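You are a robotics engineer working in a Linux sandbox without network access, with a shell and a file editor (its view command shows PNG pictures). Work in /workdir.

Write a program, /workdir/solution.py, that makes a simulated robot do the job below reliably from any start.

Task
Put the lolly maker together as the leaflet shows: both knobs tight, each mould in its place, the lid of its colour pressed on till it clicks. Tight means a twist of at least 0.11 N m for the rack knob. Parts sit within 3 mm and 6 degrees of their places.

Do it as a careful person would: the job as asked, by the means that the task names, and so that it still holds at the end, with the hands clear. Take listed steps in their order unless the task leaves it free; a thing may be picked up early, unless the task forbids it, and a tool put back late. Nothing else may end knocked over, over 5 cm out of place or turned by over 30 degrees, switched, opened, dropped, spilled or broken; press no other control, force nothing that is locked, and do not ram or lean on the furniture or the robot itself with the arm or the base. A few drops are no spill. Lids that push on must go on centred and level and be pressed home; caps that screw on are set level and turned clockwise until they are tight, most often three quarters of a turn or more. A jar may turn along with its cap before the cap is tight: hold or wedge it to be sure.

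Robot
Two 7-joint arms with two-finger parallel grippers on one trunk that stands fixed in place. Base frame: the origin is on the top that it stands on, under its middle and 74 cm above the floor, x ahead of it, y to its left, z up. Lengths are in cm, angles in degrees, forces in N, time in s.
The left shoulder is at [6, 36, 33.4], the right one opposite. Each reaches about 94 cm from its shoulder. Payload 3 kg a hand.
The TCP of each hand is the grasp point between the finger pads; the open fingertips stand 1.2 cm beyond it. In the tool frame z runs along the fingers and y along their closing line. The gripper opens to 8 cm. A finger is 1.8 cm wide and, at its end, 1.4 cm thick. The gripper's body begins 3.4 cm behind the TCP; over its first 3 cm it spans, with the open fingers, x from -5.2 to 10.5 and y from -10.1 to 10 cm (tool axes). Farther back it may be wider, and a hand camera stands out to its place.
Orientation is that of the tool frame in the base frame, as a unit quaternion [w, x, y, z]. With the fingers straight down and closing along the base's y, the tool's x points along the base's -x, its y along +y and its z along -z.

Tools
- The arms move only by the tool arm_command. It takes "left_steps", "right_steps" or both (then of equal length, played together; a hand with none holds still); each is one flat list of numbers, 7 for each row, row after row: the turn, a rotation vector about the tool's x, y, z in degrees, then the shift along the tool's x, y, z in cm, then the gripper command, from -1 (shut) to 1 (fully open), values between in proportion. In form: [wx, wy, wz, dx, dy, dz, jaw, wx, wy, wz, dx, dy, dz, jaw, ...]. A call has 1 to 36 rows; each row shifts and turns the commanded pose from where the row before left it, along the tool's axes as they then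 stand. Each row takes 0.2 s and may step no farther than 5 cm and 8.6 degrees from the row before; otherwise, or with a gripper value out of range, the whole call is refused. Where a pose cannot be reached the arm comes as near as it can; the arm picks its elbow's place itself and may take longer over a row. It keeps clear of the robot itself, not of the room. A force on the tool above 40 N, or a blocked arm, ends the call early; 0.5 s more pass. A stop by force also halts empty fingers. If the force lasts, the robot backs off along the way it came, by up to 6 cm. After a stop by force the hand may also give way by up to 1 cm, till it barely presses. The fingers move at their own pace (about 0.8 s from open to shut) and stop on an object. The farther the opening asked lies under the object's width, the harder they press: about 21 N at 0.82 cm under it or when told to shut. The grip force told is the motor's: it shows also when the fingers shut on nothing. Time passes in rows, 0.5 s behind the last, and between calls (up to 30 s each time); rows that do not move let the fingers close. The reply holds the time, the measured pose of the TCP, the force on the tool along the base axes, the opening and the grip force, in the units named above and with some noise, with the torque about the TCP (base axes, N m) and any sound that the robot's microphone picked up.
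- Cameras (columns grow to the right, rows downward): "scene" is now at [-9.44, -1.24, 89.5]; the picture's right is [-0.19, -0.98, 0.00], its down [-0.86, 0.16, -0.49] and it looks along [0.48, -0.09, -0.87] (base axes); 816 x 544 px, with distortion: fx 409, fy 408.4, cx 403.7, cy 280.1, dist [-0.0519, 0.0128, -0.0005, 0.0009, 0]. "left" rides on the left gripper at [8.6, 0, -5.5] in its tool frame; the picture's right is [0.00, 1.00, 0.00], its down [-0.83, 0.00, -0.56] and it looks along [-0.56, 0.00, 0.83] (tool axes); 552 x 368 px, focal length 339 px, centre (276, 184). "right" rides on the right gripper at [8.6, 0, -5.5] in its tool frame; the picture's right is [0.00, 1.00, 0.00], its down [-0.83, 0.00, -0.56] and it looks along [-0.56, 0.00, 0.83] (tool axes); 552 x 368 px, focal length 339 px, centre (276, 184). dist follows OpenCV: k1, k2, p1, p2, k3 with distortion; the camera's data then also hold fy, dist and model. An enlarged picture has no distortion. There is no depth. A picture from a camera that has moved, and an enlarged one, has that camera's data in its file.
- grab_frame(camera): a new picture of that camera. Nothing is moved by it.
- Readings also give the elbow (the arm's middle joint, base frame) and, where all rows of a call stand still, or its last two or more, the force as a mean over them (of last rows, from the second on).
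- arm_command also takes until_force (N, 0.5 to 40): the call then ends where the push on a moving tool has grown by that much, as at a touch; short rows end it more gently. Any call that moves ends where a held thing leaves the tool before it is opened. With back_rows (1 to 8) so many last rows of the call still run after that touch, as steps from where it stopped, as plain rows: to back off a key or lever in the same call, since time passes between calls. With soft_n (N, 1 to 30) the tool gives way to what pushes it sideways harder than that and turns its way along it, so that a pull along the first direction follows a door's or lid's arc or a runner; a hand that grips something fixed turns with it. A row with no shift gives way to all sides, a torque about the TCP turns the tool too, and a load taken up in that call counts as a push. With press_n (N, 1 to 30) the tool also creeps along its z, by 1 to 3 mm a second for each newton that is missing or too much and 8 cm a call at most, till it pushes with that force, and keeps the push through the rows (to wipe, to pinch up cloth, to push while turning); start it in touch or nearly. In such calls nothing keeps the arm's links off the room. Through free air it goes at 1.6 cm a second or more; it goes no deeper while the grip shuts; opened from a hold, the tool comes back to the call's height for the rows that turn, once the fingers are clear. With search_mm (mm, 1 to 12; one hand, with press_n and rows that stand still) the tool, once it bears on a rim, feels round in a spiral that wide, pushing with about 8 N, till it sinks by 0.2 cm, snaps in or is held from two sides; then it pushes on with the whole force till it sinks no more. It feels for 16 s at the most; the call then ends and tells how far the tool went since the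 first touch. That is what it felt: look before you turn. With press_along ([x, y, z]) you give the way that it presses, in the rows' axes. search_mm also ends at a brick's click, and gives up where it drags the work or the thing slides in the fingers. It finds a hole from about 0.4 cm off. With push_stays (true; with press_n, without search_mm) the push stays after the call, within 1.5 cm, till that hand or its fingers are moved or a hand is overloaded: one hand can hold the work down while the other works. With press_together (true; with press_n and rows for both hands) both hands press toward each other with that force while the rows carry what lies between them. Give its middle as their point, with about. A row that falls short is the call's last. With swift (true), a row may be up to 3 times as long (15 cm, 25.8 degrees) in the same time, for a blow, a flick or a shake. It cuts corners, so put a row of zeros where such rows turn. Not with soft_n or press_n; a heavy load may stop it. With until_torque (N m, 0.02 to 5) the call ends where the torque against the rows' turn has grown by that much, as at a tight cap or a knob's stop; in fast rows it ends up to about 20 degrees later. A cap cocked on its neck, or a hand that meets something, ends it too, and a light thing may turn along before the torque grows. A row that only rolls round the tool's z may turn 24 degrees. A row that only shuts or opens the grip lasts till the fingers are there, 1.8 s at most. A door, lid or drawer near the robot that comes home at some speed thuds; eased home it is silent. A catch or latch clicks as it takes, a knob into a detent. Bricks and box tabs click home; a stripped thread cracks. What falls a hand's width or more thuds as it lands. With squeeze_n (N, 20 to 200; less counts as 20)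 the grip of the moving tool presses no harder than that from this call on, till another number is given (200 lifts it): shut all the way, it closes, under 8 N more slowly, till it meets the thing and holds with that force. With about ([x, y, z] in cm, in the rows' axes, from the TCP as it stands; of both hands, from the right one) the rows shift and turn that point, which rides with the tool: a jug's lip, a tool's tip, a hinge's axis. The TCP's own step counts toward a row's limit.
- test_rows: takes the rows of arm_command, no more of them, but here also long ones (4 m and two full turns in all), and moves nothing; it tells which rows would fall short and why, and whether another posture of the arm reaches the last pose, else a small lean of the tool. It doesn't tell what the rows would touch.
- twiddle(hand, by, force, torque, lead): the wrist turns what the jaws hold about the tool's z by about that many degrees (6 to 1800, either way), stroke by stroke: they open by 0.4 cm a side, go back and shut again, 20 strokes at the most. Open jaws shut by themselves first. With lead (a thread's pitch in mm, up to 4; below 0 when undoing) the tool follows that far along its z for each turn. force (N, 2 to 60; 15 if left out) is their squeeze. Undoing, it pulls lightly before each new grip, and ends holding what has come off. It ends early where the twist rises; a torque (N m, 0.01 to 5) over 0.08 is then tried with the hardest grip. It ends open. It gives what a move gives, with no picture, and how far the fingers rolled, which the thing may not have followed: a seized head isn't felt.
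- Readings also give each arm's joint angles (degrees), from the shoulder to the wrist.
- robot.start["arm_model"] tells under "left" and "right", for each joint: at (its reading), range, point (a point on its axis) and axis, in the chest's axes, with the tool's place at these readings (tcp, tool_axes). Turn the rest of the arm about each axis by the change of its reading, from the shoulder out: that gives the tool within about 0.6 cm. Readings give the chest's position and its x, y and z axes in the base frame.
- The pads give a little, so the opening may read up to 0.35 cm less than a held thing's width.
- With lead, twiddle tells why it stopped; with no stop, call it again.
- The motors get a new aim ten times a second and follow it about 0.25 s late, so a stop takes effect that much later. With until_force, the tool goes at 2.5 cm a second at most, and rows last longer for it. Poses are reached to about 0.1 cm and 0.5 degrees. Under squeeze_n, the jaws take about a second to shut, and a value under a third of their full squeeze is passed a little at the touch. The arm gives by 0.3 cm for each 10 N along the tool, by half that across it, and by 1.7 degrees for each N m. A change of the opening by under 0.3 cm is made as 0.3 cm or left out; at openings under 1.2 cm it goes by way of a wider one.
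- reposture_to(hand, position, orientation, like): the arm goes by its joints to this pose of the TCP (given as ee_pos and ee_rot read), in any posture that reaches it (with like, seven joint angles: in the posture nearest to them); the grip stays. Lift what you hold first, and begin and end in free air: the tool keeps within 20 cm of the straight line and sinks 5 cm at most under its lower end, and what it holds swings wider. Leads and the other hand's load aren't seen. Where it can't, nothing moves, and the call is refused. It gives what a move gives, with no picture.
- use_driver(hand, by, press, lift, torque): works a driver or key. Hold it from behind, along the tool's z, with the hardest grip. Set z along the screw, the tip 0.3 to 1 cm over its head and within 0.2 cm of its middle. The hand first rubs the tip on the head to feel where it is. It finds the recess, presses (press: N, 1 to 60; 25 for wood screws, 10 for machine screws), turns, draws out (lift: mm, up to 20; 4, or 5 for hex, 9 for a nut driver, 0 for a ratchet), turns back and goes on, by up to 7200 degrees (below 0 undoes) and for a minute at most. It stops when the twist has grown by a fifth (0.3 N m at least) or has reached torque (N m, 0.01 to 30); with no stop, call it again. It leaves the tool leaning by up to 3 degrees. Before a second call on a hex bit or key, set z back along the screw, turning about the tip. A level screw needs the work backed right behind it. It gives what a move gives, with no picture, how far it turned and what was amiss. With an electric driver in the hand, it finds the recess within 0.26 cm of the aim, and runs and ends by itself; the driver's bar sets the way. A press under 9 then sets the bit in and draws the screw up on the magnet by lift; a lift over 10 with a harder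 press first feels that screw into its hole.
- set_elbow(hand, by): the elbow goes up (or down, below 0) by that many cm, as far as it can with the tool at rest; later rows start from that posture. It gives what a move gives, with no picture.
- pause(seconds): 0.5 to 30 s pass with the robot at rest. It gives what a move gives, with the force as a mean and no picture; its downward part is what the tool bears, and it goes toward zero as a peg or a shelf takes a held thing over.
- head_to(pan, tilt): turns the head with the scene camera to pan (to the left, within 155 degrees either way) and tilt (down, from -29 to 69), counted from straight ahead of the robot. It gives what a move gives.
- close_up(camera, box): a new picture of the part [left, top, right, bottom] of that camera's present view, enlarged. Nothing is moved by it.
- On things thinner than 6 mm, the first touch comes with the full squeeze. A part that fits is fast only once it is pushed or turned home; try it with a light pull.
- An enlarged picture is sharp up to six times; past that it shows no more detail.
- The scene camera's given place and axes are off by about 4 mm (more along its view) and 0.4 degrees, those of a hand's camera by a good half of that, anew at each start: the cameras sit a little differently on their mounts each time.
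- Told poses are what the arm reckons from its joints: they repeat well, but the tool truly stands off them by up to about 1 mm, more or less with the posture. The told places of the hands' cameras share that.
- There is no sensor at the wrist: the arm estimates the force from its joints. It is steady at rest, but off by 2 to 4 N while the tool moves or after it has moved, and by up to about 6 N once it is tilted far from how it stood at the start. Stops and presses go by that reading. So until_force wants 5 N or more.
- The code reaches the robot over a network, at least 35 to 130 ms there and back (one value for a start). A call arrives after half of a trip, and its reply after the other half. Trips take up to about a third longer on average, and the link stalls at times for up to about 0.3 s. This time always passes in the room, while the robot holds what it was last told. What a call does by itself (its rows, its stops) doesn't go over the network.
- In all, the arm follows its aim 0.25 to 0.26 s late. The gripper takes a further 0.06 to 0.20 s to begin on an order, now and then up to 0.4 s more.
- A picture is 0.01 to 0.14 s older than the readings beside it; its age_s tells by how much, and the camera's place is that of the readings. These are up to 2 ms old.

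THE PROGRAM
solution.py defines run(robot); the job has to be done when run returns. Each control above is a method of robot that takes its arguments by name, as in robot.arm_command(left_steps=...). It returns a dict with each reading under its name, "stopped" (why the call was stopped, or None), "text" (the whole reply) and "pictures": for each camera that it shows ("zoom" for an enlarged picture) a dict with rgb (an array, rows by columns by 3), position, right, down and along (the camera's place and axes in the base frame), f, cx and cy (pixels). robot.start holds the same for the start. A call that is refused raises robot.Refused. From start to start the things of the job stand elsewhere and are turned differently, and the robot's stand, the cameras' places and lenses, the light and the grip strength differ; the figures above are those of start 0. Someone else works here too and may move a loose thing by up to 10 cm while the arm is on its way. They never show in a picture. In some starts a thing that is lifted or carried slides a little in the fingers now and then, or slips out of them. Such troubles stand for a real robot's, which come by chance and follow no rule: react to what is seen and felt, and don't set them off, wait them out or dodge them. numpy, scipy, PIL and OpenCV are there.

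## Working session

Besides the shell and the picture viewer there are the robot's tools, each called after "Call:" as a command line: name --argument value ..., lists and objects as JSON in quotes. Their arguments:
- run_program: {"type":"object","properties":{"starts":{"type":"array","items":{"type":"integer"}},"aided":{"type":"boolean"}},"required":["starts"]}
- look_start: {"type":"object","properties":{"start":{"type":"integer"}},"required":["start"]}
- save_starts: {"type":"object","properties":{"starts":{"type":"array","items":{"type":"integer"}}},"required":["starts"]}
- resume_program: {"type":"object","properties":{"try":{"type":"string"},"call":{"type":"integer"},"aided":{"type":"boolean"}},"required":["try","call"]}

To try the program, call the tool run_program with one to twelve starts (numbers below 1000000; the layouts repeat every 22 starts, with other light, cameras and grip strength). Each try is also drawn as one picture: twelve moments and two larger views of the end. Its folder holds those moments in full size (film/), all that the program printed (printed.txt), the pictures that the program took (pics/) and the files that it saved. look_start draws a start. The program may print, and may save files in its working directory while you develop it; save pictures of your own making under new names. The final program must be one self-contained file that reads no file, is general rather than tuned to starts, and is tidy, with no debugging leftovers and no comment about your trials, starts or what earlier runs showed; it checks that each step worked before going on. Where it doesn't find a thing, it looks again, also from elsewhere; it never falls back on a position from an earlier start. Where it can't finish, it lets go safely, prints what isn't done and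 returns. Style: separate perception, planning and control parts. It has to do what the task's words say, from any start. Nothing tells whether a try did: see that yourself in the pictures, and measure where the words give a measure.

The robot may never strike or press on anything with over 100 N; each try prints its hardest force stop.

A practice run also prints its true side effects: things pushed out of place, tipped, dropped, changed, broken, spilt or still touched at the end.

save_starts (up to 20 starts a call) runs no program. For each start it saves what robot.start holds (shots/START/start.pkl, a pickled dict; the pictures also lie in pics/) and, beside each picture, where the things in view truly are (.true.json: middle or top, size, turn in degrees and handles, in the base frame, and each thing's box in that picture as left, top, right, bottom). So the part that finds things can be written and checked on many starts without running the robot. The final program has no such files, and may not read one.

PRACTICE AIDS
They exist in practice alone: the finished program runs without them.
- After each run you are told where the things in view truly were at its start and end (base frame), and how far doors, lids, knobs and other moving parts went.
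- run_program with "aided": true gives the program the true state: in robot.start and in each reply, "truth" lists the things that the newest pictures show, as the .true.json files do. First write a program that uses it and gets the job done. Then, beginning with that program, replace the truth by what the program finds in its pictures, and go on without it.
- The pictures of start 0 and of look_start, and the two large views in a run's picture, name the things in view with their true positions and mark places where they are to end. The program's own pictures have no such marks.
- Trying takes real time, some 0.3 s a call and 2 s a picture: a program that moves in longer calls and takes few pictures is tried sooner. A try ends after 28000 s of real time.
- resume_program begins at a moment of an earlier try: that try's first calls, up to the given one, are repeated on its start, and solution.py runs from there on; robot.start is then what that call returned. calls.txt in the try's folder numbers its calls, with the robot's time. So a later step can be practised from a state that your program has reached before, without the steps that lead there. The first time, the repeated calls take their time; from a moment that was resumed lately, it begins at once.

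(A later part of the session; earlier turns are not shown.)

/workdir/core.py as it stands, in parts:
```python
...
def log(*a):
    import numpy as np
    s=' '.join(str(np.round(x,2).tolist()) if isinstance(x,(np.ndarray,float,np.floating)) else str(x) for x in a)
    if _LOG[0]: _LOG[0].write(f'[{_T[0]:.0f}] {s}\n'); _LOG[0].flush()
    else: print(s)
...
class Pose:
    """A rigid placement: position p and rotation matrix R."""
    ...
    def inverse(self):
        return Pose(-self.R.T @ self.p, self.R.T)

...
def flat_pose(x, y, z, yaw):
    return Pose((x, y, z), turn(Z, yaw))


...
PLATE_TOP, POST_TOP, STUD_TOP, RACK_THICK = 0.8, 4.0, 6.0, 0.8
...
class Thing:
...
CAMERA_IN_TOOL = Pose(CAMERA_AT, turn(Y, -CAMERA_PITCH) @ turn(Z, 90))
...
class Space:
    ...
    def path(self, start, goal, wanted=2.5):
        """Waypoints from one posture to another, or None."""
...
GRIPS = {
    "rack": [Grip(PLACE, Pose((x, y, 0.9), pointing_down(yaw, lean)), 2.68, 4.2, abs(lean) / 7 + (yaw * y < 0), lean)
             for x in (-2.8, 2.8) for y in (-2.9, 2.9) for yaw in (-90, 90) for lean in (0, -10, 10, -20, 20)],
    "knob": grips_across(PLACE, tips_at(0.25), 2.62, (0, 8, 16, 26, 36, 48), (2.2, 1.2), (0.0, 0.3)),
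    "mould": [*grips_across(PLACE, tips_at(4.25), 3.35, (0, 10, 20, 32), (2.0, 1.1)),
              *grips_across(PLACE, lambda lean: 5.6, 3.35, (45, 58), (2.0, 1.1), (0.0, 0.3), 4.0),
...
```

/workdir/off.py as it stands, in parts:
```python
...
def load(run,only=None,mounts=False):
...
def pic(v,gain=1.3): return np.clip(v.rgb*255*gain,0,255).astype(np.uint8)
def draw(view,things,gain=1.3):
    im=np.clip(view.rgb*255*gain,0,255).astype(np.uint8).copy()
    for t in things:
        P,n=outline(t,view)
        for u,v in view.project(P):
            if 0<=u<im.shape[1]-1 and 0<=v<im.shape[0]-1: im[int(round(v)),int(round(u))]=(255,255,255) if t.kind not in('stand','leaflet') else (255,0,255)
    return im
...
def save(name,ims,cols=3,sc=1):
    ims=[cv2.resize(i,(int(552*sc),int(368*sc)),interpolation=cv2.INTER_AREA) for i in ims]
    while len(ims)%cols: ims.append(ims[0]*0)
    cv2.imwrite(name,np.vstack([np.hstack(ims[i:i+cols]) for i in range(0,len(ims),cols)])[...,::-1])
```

Call:
run_program --starts '[0,1,2,5]'

```text
start 0: the program ran to its end; ended at 409 s after 313 calls; force stops 0; side effects: none; picture: runs/022_start0/film.png
truly, at the start (base frame, cm): lolly stand middle [46.5, 0.4, 3.0], turned 40.0 degrees; mould rack middle [22.3, -17.3, 2.2], turned 45.0 degrees; red lolly mould middle [28.1, -24.9, 4.1], turned 45.0 degrees; yellow lolly mould middle [47.3, -14.2, 3.3], turned 116.0 degrees; green lolly mould middle [31.0, -35.1, 4.1], turned 155.0 degrees; green lolly mould middle [18.2, -7.6, 3.3], turned -63.0 degrees; red lolly mould middle [29.1, -42.7, 1.5], turned 43.0 degrees; yellow lolly mould middle [55.4, -11.6, 3.3], turned 75.0 degrees; rack knob middle [78.0, 12.1, 1.6], turned 1.0 degrees; rack knob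 middle [80.3, 17.8, 1.6], turned 35.0 degrees; red lolly lid middle [70.6, 22.3, 5.5], turned 47.0 degrees; yellow lolly lid middle [71.3, 1.1, 2.3], turned 147.0 degrees; green lolly lid middle [70.2, 32.9, 5.5], turned 47.0 degrees; green lolly lid middle [77.0, 33.0, 3.1], turned -106.0 degrees; red lolly lid middle [65.1, 27.3, 5.5], turned 47.0 degrees; yellow lolly lid middle [75.7, 27.8, 5.5], turned 47.0 degrees
truly, at the end (base frame, cm): lolly stand middle [52.1, 49.2, 3.0], turned 134.0 degrees; mould rack middle [53.2, 50.7, 3.0], turned 144.0 degrees; red lolly mould middle [28.1, -24.9, 4.1], turned 45.0 degrees; yellow lolly mould middle [47.3, -14.2, 3.3], turned 116.0 degrees; green lolly mould middle [31.0, -35.1, 4.1], turned 155.0 degrees; green lolly mould middle [18.2, -7.6, 3.3], turned -63.0 degrees; red lolly mould middle [29.1, -42.7, 1.5], turned 43.0 degrees; yellow lolly mould middle [55.4, -11.6, 3.3], turned 75.0 degrees; rack knob middle [63.3, 56.2, 1.3], turned 135.0 degrees; rack knob middle [80.3, 17.8, 1.6], turned 35.0 degrees; red lolly lid middle [70.6, 22.3, 5.5], turned 47.0 degrees; yellow lolly lid middle [71.3, 1.1, 2.3], turned 147.0 degrees; green lolly lid middle [70.2, 32.9, 5.5], turned 47.0 degrees; green lolly lid middle [77.0, 33.0, 3.1], turned -106.0 degrees; red lolly lid middle [65.1, 27.3, 5.5], turned 47.0 degrees; yellow lolly lid middle [75.7, 27.8, 5.5], turned 47.0 degrees
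Trouble with the left knob: the stand is not where it was.
Trouble with the left knob: the stand is not where it was.
Trouble with the left knob: the stand is not where it was.
Trouble with the left knob: the stand is not where it was.
Trouble with the left knob: the stand is not where it was.
Trouble with the left knob: the stand is not where it was.
Trouble with the left knob: the stand is not where it was.
Trouble with the left knob: the stand is not where it was.
Trouble with the left knob: the stand is not where it was.
Not done: the left knob, the right knob, the red mould at the back left, the yellow mould at the back middle, the green mould at the back right, the green mould at the front left, the red mould at the front middle, the yellow mould at the front right, the red lid at the back left, the yellow lid at the back middle, the green lid at the back right, the green lid at the front left, the red lid at the front middle, the yellow lid at the front right.

start 1: the program ran to its end; ended at 2674 s after 1582 calls; force stops 0; side effects: none; picture: runs/022_start1/film.png
truly, at the start (base frame, cm): lolly stand middle [45.8, 3.1, 3.0], turned 54.0 degrees; mould rack middle [20.9, -16.0, 2.2], turned 46.0 degrees; red lolly mould middle [26.9, -23.4, 4.1], turned 46.0 degrees; yellow lolly mould middle [34.9, -26.2, 4.1], turned -125.0 degrees; green lolly mould middle [32.5, -37.0, 3.3], turned 146.0 degrees; green lolly mould middle [60.1, 0.1, 3.3], turned -100.0 degrees; red lolly mould middle [52.3, -17.5, 3.3], turned 140.0 degrees; yellow lolly mould middle [45.3, -20.7, 3.3], turned 8.0 degrees; rack knob middle [54.0, 29.0, 0.8], turned 47.0 degrees; rack knob middle [77.3, 10.5, 1.6], turned 119.0 degrees; red lolly lid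 middle [71.4, 22.6, 5.5], turned 45.0 degrees; yellow lolly lid middle [62.3, 34.6, 2.2], turned -39.0 degrees; green lolly lid middle [71.4, 33.2, 5.5], turned 45.0 degrees; green lolly lid middle [82.0, 39.4, 2.3], turned 51.0 degrees; red lolly lid middle [66.1, 27.9, 5.5], turned 45.0 degrees; yellow lolly lid middle [76.7, 27.9, 5.5], turned 45.0 degrees
truly, at the end (base frame, cm): lolly stand middle [45.9, 2.9, 3.0], turned 59.0 degrees; mould rack middle [45.9, 3.0, 4.4], turned 59.0 degrees; red lolly mould middle [48.4, 1.4, 4.1], turned 84.0 degrees; yellow lolly mould middle [51.3, 6.2, 4.1], turned -93.0 degrees; green lolly mould middle [45.6, -3.4, 4.1], turned 69.0 degrees; green lolly mould middle [46.4, 9.3, 4.1], turned -93.0 degrees; red lolly mould middle [40.6, -0.4, 4.1], turned -142.0 degrees; yellow lolly mould middle [43.4, 4.4, 4.1], turned 87.0 degrees; rack knob middle [40.3, -6.3, 5.5], turned -49.0 degrees; rack knob middle [51.5, 12.2, 5.5], turned 54.0 degrees; red lolly lid middle [48.4, 1.4, 6.7], turned -1.0 degrees; yellow lolly lid middle [51.3, 6.2, 6.7], turned -80.0 degrees; green lolly lid middle [46.4, 9.3, 6.7], turned 11.0 degrees; green lolly lid middle [45.6, -3.4, 6.7], turned 9.0 degrees; red lolly lid middle [40.6, -0.4, 6.7], turned -110.0 degrees; yellow lolly lid middle [43.4, 4.4, 6.7], turned 76.0 degrees
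Trouble with the red mould at the front middle: the red mould does not sit in its place.
Trouble with the red lid at the back left: the stand is not where it was.
Trouble with the yellow lid at the back middle: the stand is not where it was.
Trouble with the yellow lid at the back middle: the stand is not where it was.
Trouble with the yellow lid at the back middle: the stand is not where it was.
Trouble with the green lid at the front left: no lid for it is to be found.
Looking from elsewhere: the right arm finds no way.
The lolly maker is put together.

start 2: the program ran to its end; ended at 16 s after 9 calls; force stops 0; side effects: none; picture: runs/022_start2/film.png
truly, at the start (base frame, cm): lolly stand middle [45.2, 3.9, 3.0], turned 34.0 degrees; mould rack middle [22.3, -17.3, 2.2], turned 45.0 degrees; red lolly mould middle [28.1, -24.9, 4.1], turned 45.0 degrees; yellow lolly mould middle [59.6, -8.8, 3.3], turned -144.0 degrees; green lolly mould middle [43.4, -28.9, 3.3], turned 129.0 degrees; green lolly mould middle [37.5, -15.5, 4.1], turned -124.0 degrees; red lolly mould middle [24.9, -44.4, 3.3], turned 114.0 degrees; yellow lolly mould middle [49.6, -11.2, 3.3], turned -157.0 degrees; rack knob middle [70.3, 14.9, 1.6], turned 39.0 degrees; rack knob middle [86.8, 16.9, 0.8], turned -155.0 degrees; red lolly lid middle [71.4, 22.6, 5.5], turned 45.0 degrees; yellow lolly lid middle [56.8, 32.6, 2.3], turned 136.0 degrees; green lolly lid middle [71.4, 33.2, 5.5], turned 45.0 degrees; green lolly lid middle [66.0, 38.2, 2.2], turned -122.0 degrees; red lolly lid middle [66.1, 27.9, 5.5], turned 45.0 degrees; yellow lolly lid middle [76.7, 27.9, 5.5], turned 45.0 degrees
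truly, at the end (base frame, cm): lolly stand middle [45.2, 3.9, 3.0], turned 34.0 degrees; mould rack middle [22.3, -17.3, 2.2], turned 45.0 degrees; red lolly mould middle [28.1, -24.9, 4.1], turned 45.0 degrees; yellow lolly mould middle [59.6, -8.8, 3.3], turned -144.0 degrees; green lolly mould middle [43.4, -28.9, 3.3], turned 129.0 degrees; green lolly mould middle [37.5, -15.5, 4.1], turned -124.0 degrees; yellow lolly mould middle [49.6, -11.2, 3.3], turned -157.0 degrees; rack knob middle [70.3, 14.9, 1.6], turned 39.0 degrees; rack knob middle [86.8, 16.9, 0.8], turned -155.0 degrees; red lolly lid middle [71.4, 22.6, 5.5], turned 45.0 degrees; yellow lolly lid middle [56.8, 32.6, 2.3], turned 136.0 degrees; green lolly lid middle [71.4, 33.2, 5.5], turned 45.0 degrees; green lolly lid middle [66.0, 38.2, 2.2], turned -122.0 degrees; red lolly lid middle [66.1, 27.9, 5.5], turned 45.0 degrees; yellow lolly lid middle [76.7, 27.9, 5.5], turned 45.0 degrees
Giving up: arm_command was refused: 1.0025 is not a number from -1 to 1.
Not done: the whole job.

start 5: the program ran to its end; ended at 1646 s after 885 calls; force stops 0; side effects: none; picture: runs/022_start5/film.png
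truly, at the start (base frame, cm): lolly stand middle [44.1, 1.1, 3.0], turned 45.0 degrees; mould rack middle [22.3, -17.3, 2.2], turned 45.0 degrees; red lolly mould middle [28.1, -24.9, 4.1], turned 45.0 degrees; yellow lolly mould middle [58.9, -8.6, 3.3], turned 178.0 degrees; green lolly mould middle [23.4, -41.1, 3.3], turned -85.0 degrees; green lolly mould middle [46.8, -16.5, 3.3], turned 168.0 degrees; red lolly mould middle [25.0, -32.6, 4.1], turned -69.0 degrees; yellow lolly mould middle [22.8, -2.4, 3.3], turned 111.0 degrees; rack knob middle [79.9, 11.5, 1.1], turned 107.0 degrees; rack knob middle [73.3, 6.3, 1.6], turned 68.0 degrees; red lolly lid middle [71.4, 22.6, 5.5], turned 45.0 degrees; yellow lolly lid middle [67.9, -3.8, 2.3], turned -78.0 degrees; green lolly lid middle [71.4, 33.2, 5.5], turned 45.0 degrees; green lolly lid middle [66.1, 49.2, 2.3], turned -127.0 degrees; red lolly lid middle [66.1, 27.9, 5.5], turned 45.0 degrees; yellow lolly lid middle [76.7, 27.9, 5.5], turned 45.0 degrees
truly, at the end (base frame, cm): lolly stand middle [44.4, 11.0, 3.0], turned 57.0 degrees; mould rack middle [44.3, 11.0, 4.4], turned 57.0 degrees; red lolly mould middle [39.0, 7.9, 4.1], turned 77.0 degrees; yellow lolly mould middle [41.9, 12.6, 4.1], turned -134.0 degrees; green lolly mould middle [43.7, 4.7, 4.1], turned -128.0 degrees; green lolly mould middle [44.9, 17.3, 4.1], turned -88.0 degrees; red lolly mould middle [46.8, 9.4, 4.1], turned -85.0 degrees; yellow lolly mould middle [49.9, 14.2, 4.1], turned -110.0 degrees; rack knob middle [50.3, 20.0, 5.5], turned 2.0 degrees; rack knob middle [38.5, 1.9, 5.5], turned 13.0 degrees; red lolly lid middle [46.8, 9.4, 6.7], turned 8.0 degrees; yellow lolly lid middle [49.9, 14.1, 6.7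], turned -121.0 degrees; green lolly lid middle [44.9, 17.3, 6.7], turned 19.0 degrees; green lolly lid middle [43.7, 4.7, 6.7], turned 58.0 degrees; red lolly lid middle [39.0, 7.9, 6.7], turned -20.0 degrees; yellow lolly lid middle [41.9, 12.6, 6.7], turned 10.0 degrees
Trouble with the left knob: the knob does not go into its place.
Trouble with the right knob: the stand is not where it was.
The lolly maker is put together.
```

```bash
cd /workdir; cat o1.txt o2.txt | cut -c1-170; cat > lg.sh <<'E'
#!/bin/bash
# lg.sh run from to  : log lines between times, without stock/large
awk -v a=$2 -v b=$3 '{t=substr($1,2)+0; if(t>=a&&t<=b)print}' /workdir/$1/log.txt | grep -v " stock \| large " | sed 's/-0\.0,/0,/g; s/-0\.0\]/0]/g; s/\.0,/,/g; s/, /,/g; s/   */ /g' | sed -E 's/([0-9]\.[0-9]{2})[0-9]+/\1/g' | cut -c1-${4:-170}
E
chmod +x lg.sh; ./lg.sh runs/022_start0 150 300
```

```text
The lolly maker is put together.
1 sim 1122 real 128 clicked 6 knobs [2000, 2000]
[733] SIM collision yellow mould tray -0.3 [45.3, -20.7, 5.96]
The lolly maker is put together.
2 sim 1185 real 169 clicked 6 knobs [2000, 2000]
The lolly maker is put together.
4 sim 1203 real 192 clicked 6 knobs [2000, 2000]
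The lolly maker is put together.
5 sim 1136 real 170 clicked 6 knobs [2000, 2000]
The lolly maker is put together.
6 sim 1297 real 192 clicked 6 knobs [2000, 2000]
The lolly maker is put together.
7 sim 1257 real 168 clicked 6 knobs [2000, 2000]
[906] SIM collision red mould tray -0.16 [29.51, -39.6, 5.96]
The lolly maker is put together.
8 sim 1150 real 156 clicked 6 knobs [2000, 2000]
The lolly maker is put together.
9 sim 1255 real 170 clicked 6 knobs [2000, 2000]
The lolly maker is put together.
10 sim 1120 real 161 clicked 6 knobs [2000, 2000]
Trouble with the green mould at the front left: there is no grip on any mould for it.
Trouble with the green mould at the front left: there is no grip on any mould for it.
Trouble with the green mould at the front left: there is no grip on any mould for it.
Trouble with the green mould at the front left: there is no grip on any mould for it.
Trouble with the green mould at the front left: there is no grip on any mould for it.
Trouble with the green mould at the front left: there is no grip on any mould for it.
Trouble with the green mould at the front left: there is no grip on any mould for it.
Trouble with the green mould at the front left: there is no grip on any mould for it.
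Trouble with the green mould at the front left: there is no grip on any mould for it.
Not done: the green mould at the front left, the red mould at the front middle, the yellow mould at the front right, the red lid at the back left, the yellow lid at the b
11 sim 911 real 137 clicked 0 knobs [2000, 2000]
The lolly maker is put together.
12 sim 1132 real 132 clicked 6 knobs [2000, 2000]
Trouble with the green lid at the front left: there is no grip on any lid for it.
Trouble with the green lid at the front left: there is no grip on any lid for it.
Trouble with the green lid at the front left: there is no grip on any lid for it.
Trouble with the green lid at the front left: there is no grip on any lid for it.
Trouble with the green lid at the front left: there is no grip on any lid for it.
Trouble with the green lid at the front left: there is no grip on any lid for it.
Trouble with the green lid at the front left: there is no grip on any lid for it.
Trouble with the green lid at the front left: there is no grip on any lid for it.
Trouble with the green lid at the front left: there is no grip on any lid for it.
Not done: the green lid at the front left, the red lid at the front middle, the yellow lid at the front right.
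13 sim 1087 real 250 clicked 3 knobs [2000, 2000]
The lolly maker is put together.
14 sim 1302 real 199 clicked 6 knobs [2000, 2000]
[871] SIM falls green mould [58.1, -3.77, 1.75]
The lolly maker is put together.
15 sim 1109 real 164 clicked 6 knobs [2000, 2000]
The lolly maker is put together.
16 sim 1162 real 167 clicked 6 knobs [2000, 2000]
The lolly maker is put together.
17 sim 1202 real 169 clicked 6 knobs [2000, 2000]
Trouble with the right knob: there is no grip on any knob for it.
The lolly maker is put together.
18 sim 1283 real 173 clicked 6 knobs [2000, 2000]
The lolly maker is put together.
19 sim 1143 real 155 clicked 6 knobs [2000, 2000]
Trouble with the right knob: the knob does not sit in its place.
The lolly maker is put together.
20 sim 1149 real 165 clicked 6 knobs [2000, 2000]
[1125] SIM collision yellow lid holders -0.23 [63.05, 18.35, 8.76]
The lolly maker is put together.
21 sim 1217 real 169 clicked 6 knobs [2000, 2000]
[162] stand [-0.02,-0.02,0] -0.04 sup 0.97 0.77
[162] STEP the rack
[162] pick rack [22.16,-17.33,1.76] tilt 0.0 left place 0 2.68 4.2 cost 4.56 [43.47,22.55,25.82,122.51,-15.72,38.05,34.97]
[189] confirm rack [22.16,-17.33,1.76] shift 0.03 sup 0.69 0.74 share 0.36
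[189] joint [22.14,-17.34,1.77] tilt 0.0 sup 0.84
[193] advance left short [0.03,-0.02,0.04] force [-1.2,1,-0.4]
[195] closed left gap 2.64 for 2.68 force [-1.2,0.9,-0.4]
[198] held [0.09,-0.01,-0.24] [0.2,0.34,-0.03] sup 0.66 0.25 7 gap 2.64
[198] STEP the rack
[198] place left [50.57,-0.13,4.69] tilt 0.39 4.18 cost 1.15 [22.24,21,16.81,122.41,-10.01,37.47,-4.46]
[203] held [0.04,-0.01,-0.01] [0.56,0.62,0.29] sup 0.58 0.25 7 gap 2.64
[203] stand [0,0,0.0] 0.0 sup 0.0 0.0
[203] stand [0.01,0.02,0.0] 0.49 sup 0.91 0.64
[209] advance left short [0.02,0,0.01] force [-0.1,-1.8,-0.6]
[209] held [-0.02,-0.01,-0.02] [0.16,0.05,0.32] sup 0.63 0.25 7 gap 2.64
[209] stand [0,0,0.0] 0.0 sup 0.0 0.0
[209] stand [0.01,0.03,0.0] 0.48 sup 0.89 0.62
[215] arm_command STOP stopped in row 5 (left hand): the force on the tool changed by as much as was asked 
[215] advance left short [-0.04,0,-1.58] force [0.8,-0.8,-0.4]
[216] advance left short [0.01,-0.01,0] force [-0.2,-0.7,-2.9]
[216] held [0.02,-0.01,-0.15] [0.74,1.79,0.14] sup 0.63 0.25 7 gap 2.68
[216] stand [0,0,0.0] 0.0 sup 0.0 0.0
[216] stand [0.03,0.02,0] 0.49 sup 0.9 0.62
[222] arm_command STOP stopped in row 4 (left hand): the force on the tool changed by as much as was asked 
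[222] advance left short [0.04,-0.03,-1.57] force [-1.1,-1.2,-0.7]
[225] advance left short [0.07,0.02,0] force [-1.9,-1.2,-1.4]
[225] held [-0.03,0.01,-0.13] [0.53,0.68,0.11] sup 0.66 0.25 7 gap 2.68
[225] stand [0,0,0.0] 0.0 sup 0.0 0.0
[225] stand [-0.02,0.05,0.0] 0.5 sup 0.89 0.62
[232] advance left short [-0.02,0.05,0.01] force [-1.3,-1.3,0.2]
[233] arm_command STOP stopped in row 4 (left hand): the force on the tool changed by as much as was asked 
[233] lowered [0.05,0,0.17] force [-0.8,-1,0.2]
[237] stand [-0.07,-0.11,0] 0.76 sup 0.61 0.5
[237] seated rack [0.1,0,0.06] tilt 1.27 sup 0.72 0.67
[237] STEP the left knob
[237] pick knob [77.86,11.97,1.55] tilt 0.0 left place 0 2.62 4.82 cost 3.34 [13.62,51.21,7.26,69.67,-6.57,59.51,-30.35]
[244] confirm knob [77.86,11.97,1.55] shift 0.06 sup 0.94 1.0 share 0.74
[244] joint [77.9,11.98,1.62] tilt 1.17 sup 0.93
[249] advance left short [-0.07,-0.01,0.03] force [-0.8,0.4,-0.6]
[250] closed left gap 2.6 for 2.62 force [-0.4,-0.3,-1.0]
[253] held [-0.06,0,-0.25] [0,0.04,0] sup 1.0 0.23 1 gap 2.6
[253] STEP the left knob
[253] place left [38.24,-6.68,6.0] tilt 0.04 4.02 cost 1.65 [2.34,23.37,49.82,129.2,-28.81,38.85,-51.7]
[259] held [-0.01,0,-0.03] [0,-0.01,0] sup 1.0 0.23 1 gap 2.6
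[259] stand [0.12,0.06,0] 0.42 sup 0.78 0.3
[265] advance left short [0.01,0.04,0.06] force [-0.1,0.1,-1.0]
[265] held [-0.01,0,-0.03] [0,-0.01,0] sup 0.6 0.22 7 gap 2.6
[265] stand [0.11,-0.04,-0.01] -0.47 sup 0.76 0.28
[271] arm_command STOP stopped in row 3 (left hand): the force on the tool changed by as much as was asked 
[271] advance left short [0.1,0.03,-0.39] force [-0.5,-1.5,-2.6]
[273] advance left short [0.03,0.04,-0.04] force [0,0.6,-3.3]
[273] held [-0.03,0,0.3] [-0.01,-0.05,0.0] sup 0.29 0.33 7 gap 2.6
[273] stand [-0.28,-0.4,0.0] 1.28 sup 0.11 0.28
[273] stand [0.02,0.03,0] 0.59 sup 0.15 0.3
[273] TROUBLE the stand is not where it was
[284] reposture_to {'heard': 'thud'}
```

View /workdir/runs/022_start0/film.png

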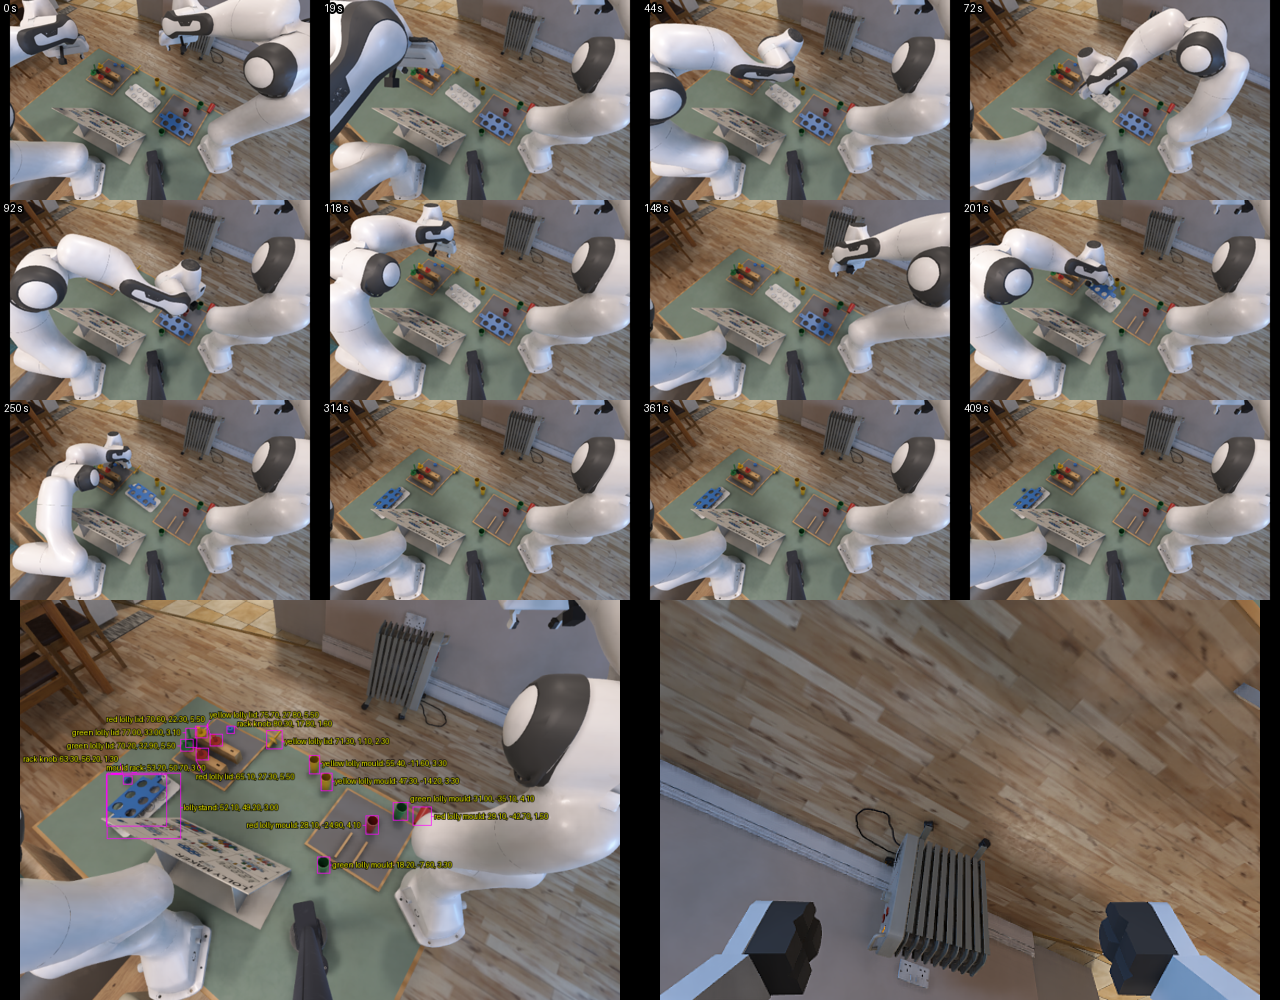

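```bash
cd /workdir && grep calibrated runs/022_start{0,1,5}/log.txt | cut -c10-200; ./lg.sh runs/022_start5 150 720 150 | sed 's/STOP stopped in row/STOP row/; s/the force on the tool changed by as much as was asked/force/'
```

```text
start0/log.txt:[47] calibrated left 5 [46.36, 0.25, -0.02] 39.55 0.95 [-0.07, -0.16, 0.1] [0.1, 0.04, -0.26]
start0/log.txt:[75] calibrated right 5 [46.53, 0.4, -0.03] 39.67 0.95 [-0.06, 0.2, -0.15] [0.18, 0.25, -0.22]
start1/log.txt:[46] calibrated left 5 [45.74, 3.13, -0.03] 53.65 0.95 [0.01, -0.21, -0.14] [0.25, -0.09, -0.03]
start1/log.txt:[74] calibrated right 5 [45.85, 3.04, 0.0] 53.59 0.94 [0.02, 0.07, 0.4] [-0.0, -0.12, 0.19]
start5/log.txt:[49] calibrated left 5 [43.99, 1.03, -0.03] 44.88 0.94 [-0.16, 0.06, -0.04] [-0.08, -0.14, -0.09]
start5/log.txt:[78] calibrated right 5 [44.14, 1.02, -0.01] 44.92 0.95 [0.05, -0.15, -0.01] [0.27, 0.1, -0.2]
[184] stand [0,0.01,0.0] -0.06 sup 0.97 0.67
[184] STEP the rack
[184] pick rack [22.21,-17.4,1.77] tilt 0.0 left place 0 2.68 4.2 cost 4.43 [7.07,31.26,63.62,130.94,-43.22,42.75,-123.42]
[216] confirm rack [22.21,-17.4,1.77] shift 0.05 sup 0.72 0.73 share 0.35
[216] joint [22.19,-17.39,1.76] tilt 0.0 sup 0.84
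[222] advance left short [-0.05,-0.02,0.03] force [0.5,0.2,0.6]
[224] closed left gap 2.65 for 2.68 force [0.4,0.8,1.7]
[227] held [0.04,0,-0.22] [-0.57,1.06,-0.43] sup 0.65 0.25 7 gap 2.65
[227] STEP the rack
[227] place left [44.08,5.08,4.77] tilt 1.21 4.18 cost 1.11 [-32.87,29.57,70.02,135.8,-43.81,43.38,-155.75]
[232] held [0.02,0.01,-0.05] [-0.21,0.12,-0.14] sup 0.69 0.25 7 gap 2.65
[232] stand [0,0,0.0] 0.0 sup 0.0 0.0
[232] stand [0.28,-0.01,0] -0.12 sup 1.0 0.62
[238] advance left short [0.01,-0.06,0.01] force [0.5,1.8,-0.2]
[238] held [-0.01,0.01,0.0] [-0.1,0.22,0.03] sup 0.7 0.25 7 gap 2.65
[238] stand [0,0,0.0] 0.0 sup 0.0 0.0
[238] stand [0.21,-0.06,0] -0.14 sup 0.88 0.62
[244] advance left short [0,-0.02,0.02] force [-0.8,1.3,0.2]
[246] arm_command STOP row 4 (left hand): force 
[246] lowered [-0.04,0.04,0.07] force [-0.8,1.2,1.4]
[250] stand [-0.13,-0.01,0] -0.27 sup 0.6 0.52
[250] seated rack [0.01,0.03,0] tilt 0.09 sup 0.67 0.68
[250] STEP the left knob
[250] pick knob [73.25,6.17,1.75] tilt 11.6 left place 0 2.62 4.82 cost 4.1 [17.28,54.89,13.79,62.23,-18.31,74.48,-26.89]
[259] confirm knob [73.25,6.17,1.75] shift 0.14 sup 0.74 1.0 share 0.59
[259] joint [73.21,6.21,1.55] tilt 0.0 sup 0.88
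[259] pick knob [73.21,6.21,1.55] tilt 0.0 left place 0 2.62 4.82 cost 3.01 [15.7,46.54,11.05,78.58,-9.69,55.8,-33.14]
[263] confirm knob [73.21,6.21,1.55] shift 0.04 sup 0.98 1.0 share 0.66
[263] joint [73.24,6.21,1.56] tilt 5.4 sup 0.94
[263] pick knob [73.24,6.21,1.56] tilt 5.4 left place 0 2.62 4.82 cost 2.93 [15.39,43.88,10.06,84.46,-5.39,47.69,-29.98]
[267] confirm knob [73.24,6.21,1.56] shift 0.02 sup 0.98 1.0 share 0.73
[267] joint [73.24,6.22,1.57] tilt 6.72 sup 0.96
[272] advance left short [-0.02,0.02,0.06] force [1,0.9,0.5]
[273] closed left gap 2.58 for 2.62 force [1.1,1.1,0.5]
[276] held [0.21,0,-0.35] [0,17.64,0.0] sup 0.95 0.41 4 gap 2.55
[276] STEP the left knob
[276] place left [36.22,-6.58,5.95] tilt 17.64 4.02 cost 1.31 [-14.7,38.27,65.86,126.63,-25.82,47.65,-97.64]
[283] held [0.01,0,-0.02] [0,-0.24,0.0] sup 0.89 0.41 1 gap 2.55
[283] stand [0.13,0.09,0] -0.24 sup 0.85 0.21
[287] advance left short [0.04,0.03,-0.01] force [1,2,1.8]
[287] held [0,0,0] [0,-0.17,0.0] sup 0.89 0.41 1 gap 2.55
[287] stand [-0.03,0.02,0.0] -0.06 sup 0.72 0.22
[293] arm_command STOP row 3 (left hand): force 
[293] advance left short [0,-0.03,-0.76] force [0,0.7,2.6]
[294] advance left short [-0.03,-0.02,0.0] force [-0.6,0,0.9]
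[294] held [-0.02,0,-0.02] [0,-0.06,0.0] sup 0.85 0.42 1 gap 2.55
[294] stand [0.01,-0.05,0.0] -0.0 sup 0.73 0.22
[299] arm_command STOP row 3 (left hand): force 
[299] advance left short [-0.05,-0.03,-0.75] force [-0.4,0.9,2.9]
[300] advance left short [0.03,-0.03,-0.01] force [-0.3,0.8,1.6]
[300] held [0.01,0,0.04] [0,-0.04,0.0] sup 0.92 0.41 1 gap 2.55
[300] stand [0,0,0.0] -0.02 sup 0.72 0.22
[306] arm_command STOP row 3 (left hand): force 
[306] advance left short [0,-0.06,-0.72] force [-0.6,1.6,2.9]
[310] arm_command STOP row 2 (left hand): it sank and bears again,or is held from two sides {'the left tool went since the first touch': [0
[311] arm_command STOP row 3 (left hand): force 
[311] lowered [0.16,0.13,0.98] force [-0.9,0,2.3]
[312] advance left short [-0.05,0.01,0.06] force [-0.4,0.8,0.8]
[312] held [-0.2,0,-0.17] [0,-17.93,0.0] sup 0.9 0.22 5 gap 2.55
[312] stand [-0.09,0,0.0] -0.4 sup 0.73 0.22
[318] arm_command STOP row 4 (left hand): force 
[318] advance left short [0.04,-0.01,-0.63] force [0.7,1.4,-0.2]
[336] arm_command {'the left tool went since the first touch': [0.11,0.07,-0.04]}
[336] TROUBLE the knob does not go into its place
[341] reposture_to {'heard': 'thud'}
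[371] stand [-0.04,0.17,0.0] 3.07 sup 0.03 0.8
[371] STEP the left knob
[371] place left [38.23,1.17,5.73] tilt 0.8 4.02 cost 1.82 [-18.63,17.47,63.17,141.15,-29.9,34.33,-74.51]
[390] held [-0.01,0,0.12] [0,-17.95,0] sup 0.9 0.23 5 gap 2.45
[390] stand [-0.1,0,0] -0.14 sup 0.73 0.3
[390] place left [38.1,1.1,5.83] tilt 18.75 4.02 cost 1.68 [13.31,15.82,37.79,131.15,-27.63,54.18,-22.35]
[396] held [0,0,0.01] [0.01,0,0] sup 0.86 0.23 1 gap 2.45
[396] stand [-0.06,-0.01,-0.01] 0.22 sup 0.86 0.44
[400] advance left short [-0.04,0.01,-0.03] force [0.8,1.9,1.0]
[400] held [-0.18,0,0.52] [0,0.04,0.0] sup 0.45 0.43 7 gap 2.45
[400] stand [0.03,-0.01,-0.01] -0.09 sup 0.68 0.3
[406] arm_command STOP row 4 (left hand): force 
[406] advance left short [-0.05,0.05,-0.24] force [0.1,1.4,0.3]
[407] advance left short [0.01,-0.03,0.02] force [0.1,1.8,-0.9]
[407] held [-0.01,0,0.05] [0,0.04,0.0] sup 0.45 0.43 7 gap 2.45
[407] stand [0.01,0.02,-0.01] 0.01 sup 0.7 0.31
[415] advance left short [-0.1,-0.09,0.02] force [-1,1.4,0.5]
[416] arm_command STOP row 3 (left hand): force 
[416] lowered [0.02,0.07,0.71] force [-1.2,1.7,0.8]
[419] stand [0.07,0.25,-0.01] -0.65 sup 0.77 0.44
[419] seated knob [0,0.01,0.73] tilt 0.06 sup 0.73 1.0
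[419] STEP the left knob
[424] stand [-0.07,-0.01,0] 0.05 sup 0.83 0.49
[428] advance left short [-0.04,-0.03,0.01] force [0.2,-0.1,0.4]
[429] closed left gap 2.58 for 2.6 force [0.3,0.1,0.5]
[429] screw right [-20.87,28.8,67.76,136.16,-43.17,40.69,-126.54] [-22.94,10.03,41.99,142.78,-13.3,30.4,-93.83]
[438] stand [0.18,0.09,0] 0.06 sup 0.59 0.39
[442] advance right short [0.05,-0.01,-0.05] force [1.8,-2.5,-1.6]
[443] closed right gap 2.62 for 2.62 force [2.7,-2.5,-1.9]
[476] twiddle {'fingers rolled': 600,'strokes': 4}
[476] twiddled [0.05,-0.12,-0.2] 4.15 [-0.8,1.5,-0.1] 73.8
[480] arm_command {'right hand out of reach,approached as far as the arm can': "row 15 (row 15: the arm would meet the robot's body; short by 0.0 cm a
[531] twiddle {'fingers rolled': 600,'strokes': 5}
[531] twiddled [-0.1,0.04,-0.27] 4.01 [1.1,1.5,-1.1] 34.9
[537] arm_command {'right hand out of reach,approached as far as the arm can': "row 21 (row 21: the arm would meet the robot's body; short by 0.0 cm a
[588] twiddle {'fingers rolled': 600,'strokes': 5}
[588] twiddled [-0.13,0,-0.26] 4.08 [-1.3,0.5,2.8] 34.5
[595] arm_command {'right hand out of reach,approached as far as the arm can': "row 21 (row 21: the arm would meet the robot's body; short by 0.0 cm a
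[642] twiddle STOP the twist at the wrist rose to the torque asked for {'fingers rolled': 365,'strokes': 5}
[642] twiddled [-0.2,-0.04,-0.15] 4.18 [0,1.1,-1.2] 0.4
[646] stand [-0.14,0.02,0.0] -0.36 sup 0.78 0.6
[646] seated knob [0,-0.01,0.12] tilt 0.22 sup 0.41 1.0
[650] STEP the right knob
[650] pick knob [79.89,11.35,1.2] tilt 43.05 left place -48 2.62 4.82 cost 6.58 [12.37,54.97,9.31,64.28,-6.21,56.91,-26.0]
[664] confirm knob [79.89,11.35,1.2] shift 0.01 sup 0.9 1.0 share 0.78
[664] joint [79.89,11.35,1.2] tilt 44.2 sup 0.93
[669] advance left short [-0.04,-0.04,0.02] force [0.4,0.9,1.3]
[670] closed left gap 2.41 for 2.62 force [0.5,0.8,1.4]
[674] held [-0.01,0,-0.01] [0,0.04,0] sup 0.41 0.37 7 gap 2.41
[674] STEP the right knob
[674] place left [50.14,19.48,6.5] tilt 48.04 4.02 cost 1.49 [-14.66,37.21,41.78,102.21,-18.31,99.11,-166.95]
[682] held [0,0,0.0] [0,0,0.0] sup 0.0 0.02 1 gap 2.41
[682] stand [0,-0.12,0.0] -0.42 sup 0.84 0.14
[688] advance left short [0.05,0,-0.02] force [1.5,1.7,2.7]
[688] held [0,0,0.0] [0,0,0.0] sup 0.0 0.03 1 gap 2.41
[688] stand [0.12,-0.02,0.01] 0.11 sup 0.69 0.26
[690] arm_command STOP row 3 (left hand): force 
[690] advance left short [0.06,-0.02,-0.21] force [-0.2,0.4,0.3]
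[692] advance left short [0.03,0.03,-0.03] force [0.4,1.2,2.1]
[692] held [0,0,0.0] [0,0,0] sup 0.0 0.03 1 gap 2.41
[692] stand [0.16,0.18,0.01] 0.36 sup 0.62 0.27
[695] advance left short [0.02,-0.04,-0.02] force [0.6,1,4.1]
[696] arm_command STOP row 2 (left hand): force 
[696] lowered [-0.02,0.04,0.88] force [0.3,0.2,3.0]
[698] advance left short [-0.04,0.02,0.03] force [-0.4,0.3,1.1]
[698] held [0,0,0.0] [0,0,0.0] sup 0.0 0.04 1 gap 2.41
[698] stand [-0.56,0.65,0.01] 0.09 sup 0.34 0.28
[698] stand [0.56,0.34,-0.01] -0.01 sup 0.72 0.87
[698] TROUBLE the stand is not where it was
```

```bash
cd /workdir && cat >> off.py <<'E'
def at(run,t0,t1,tags=None,cam=None):
    import os
    idx=run+'/idx.pkl'
    if not os.path.exists(idx): pickle.dump([(lambda p:(p['t'],p['tag'],p['cam']))(pickle.load(open(f,'rb'))) for f in sorted(glob.glob(run+'/k/*.pkl'))],open(idx,'wb'))
    I=pickle.load(open(idx,'rb'))
    return load(run,{n for n,(t,g,c) in enumerate(I) if t0-.51<=t<=t1+.51 and (not tags or g in tags) and (not cam or c in cam)},True)[1]
def tool_of(v): return v.told@CAMERA_IN_TOOL.inverse()
E
cat > _e.py <<'E'
from off import *
r0,r5='runs/022_start0','runs/022_start5'
a=at(r0,253,253)[0]; b=at(r0,265,265)[0]; c=at(r5,276,276)[0]; d=at(r0,198,198)[0]; e=at(r0,237,237)[0]; f=at(r5,287,287)[0]
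K=[g for g in GRIPS['knob'] if g.lean==0][0]; 
def knob(v): return Thing('knob','blue',tool_of(v)@K.tool.inverse())
rk=[Thing('rack','blue',tool_of(d)@g.tool.inverse()) for g in GRIPS['rack'] if g.lean==0 and g.cost==0][:1]
st=flat_pose(46.5,.4,0,40)
S=[Thing('stand','white',st),Thing('rack','blue',st@Pose((0,0,POST_TOP)))]
save('v/a.png',[draw(a,[knob(a)]),draw(b,[knob(b)]+S),draw(c,[knob(c)]),draw(d,rk),draw(e,S),pic(f)],3,1)
E
python _e.py
```

```text
(no output)
```

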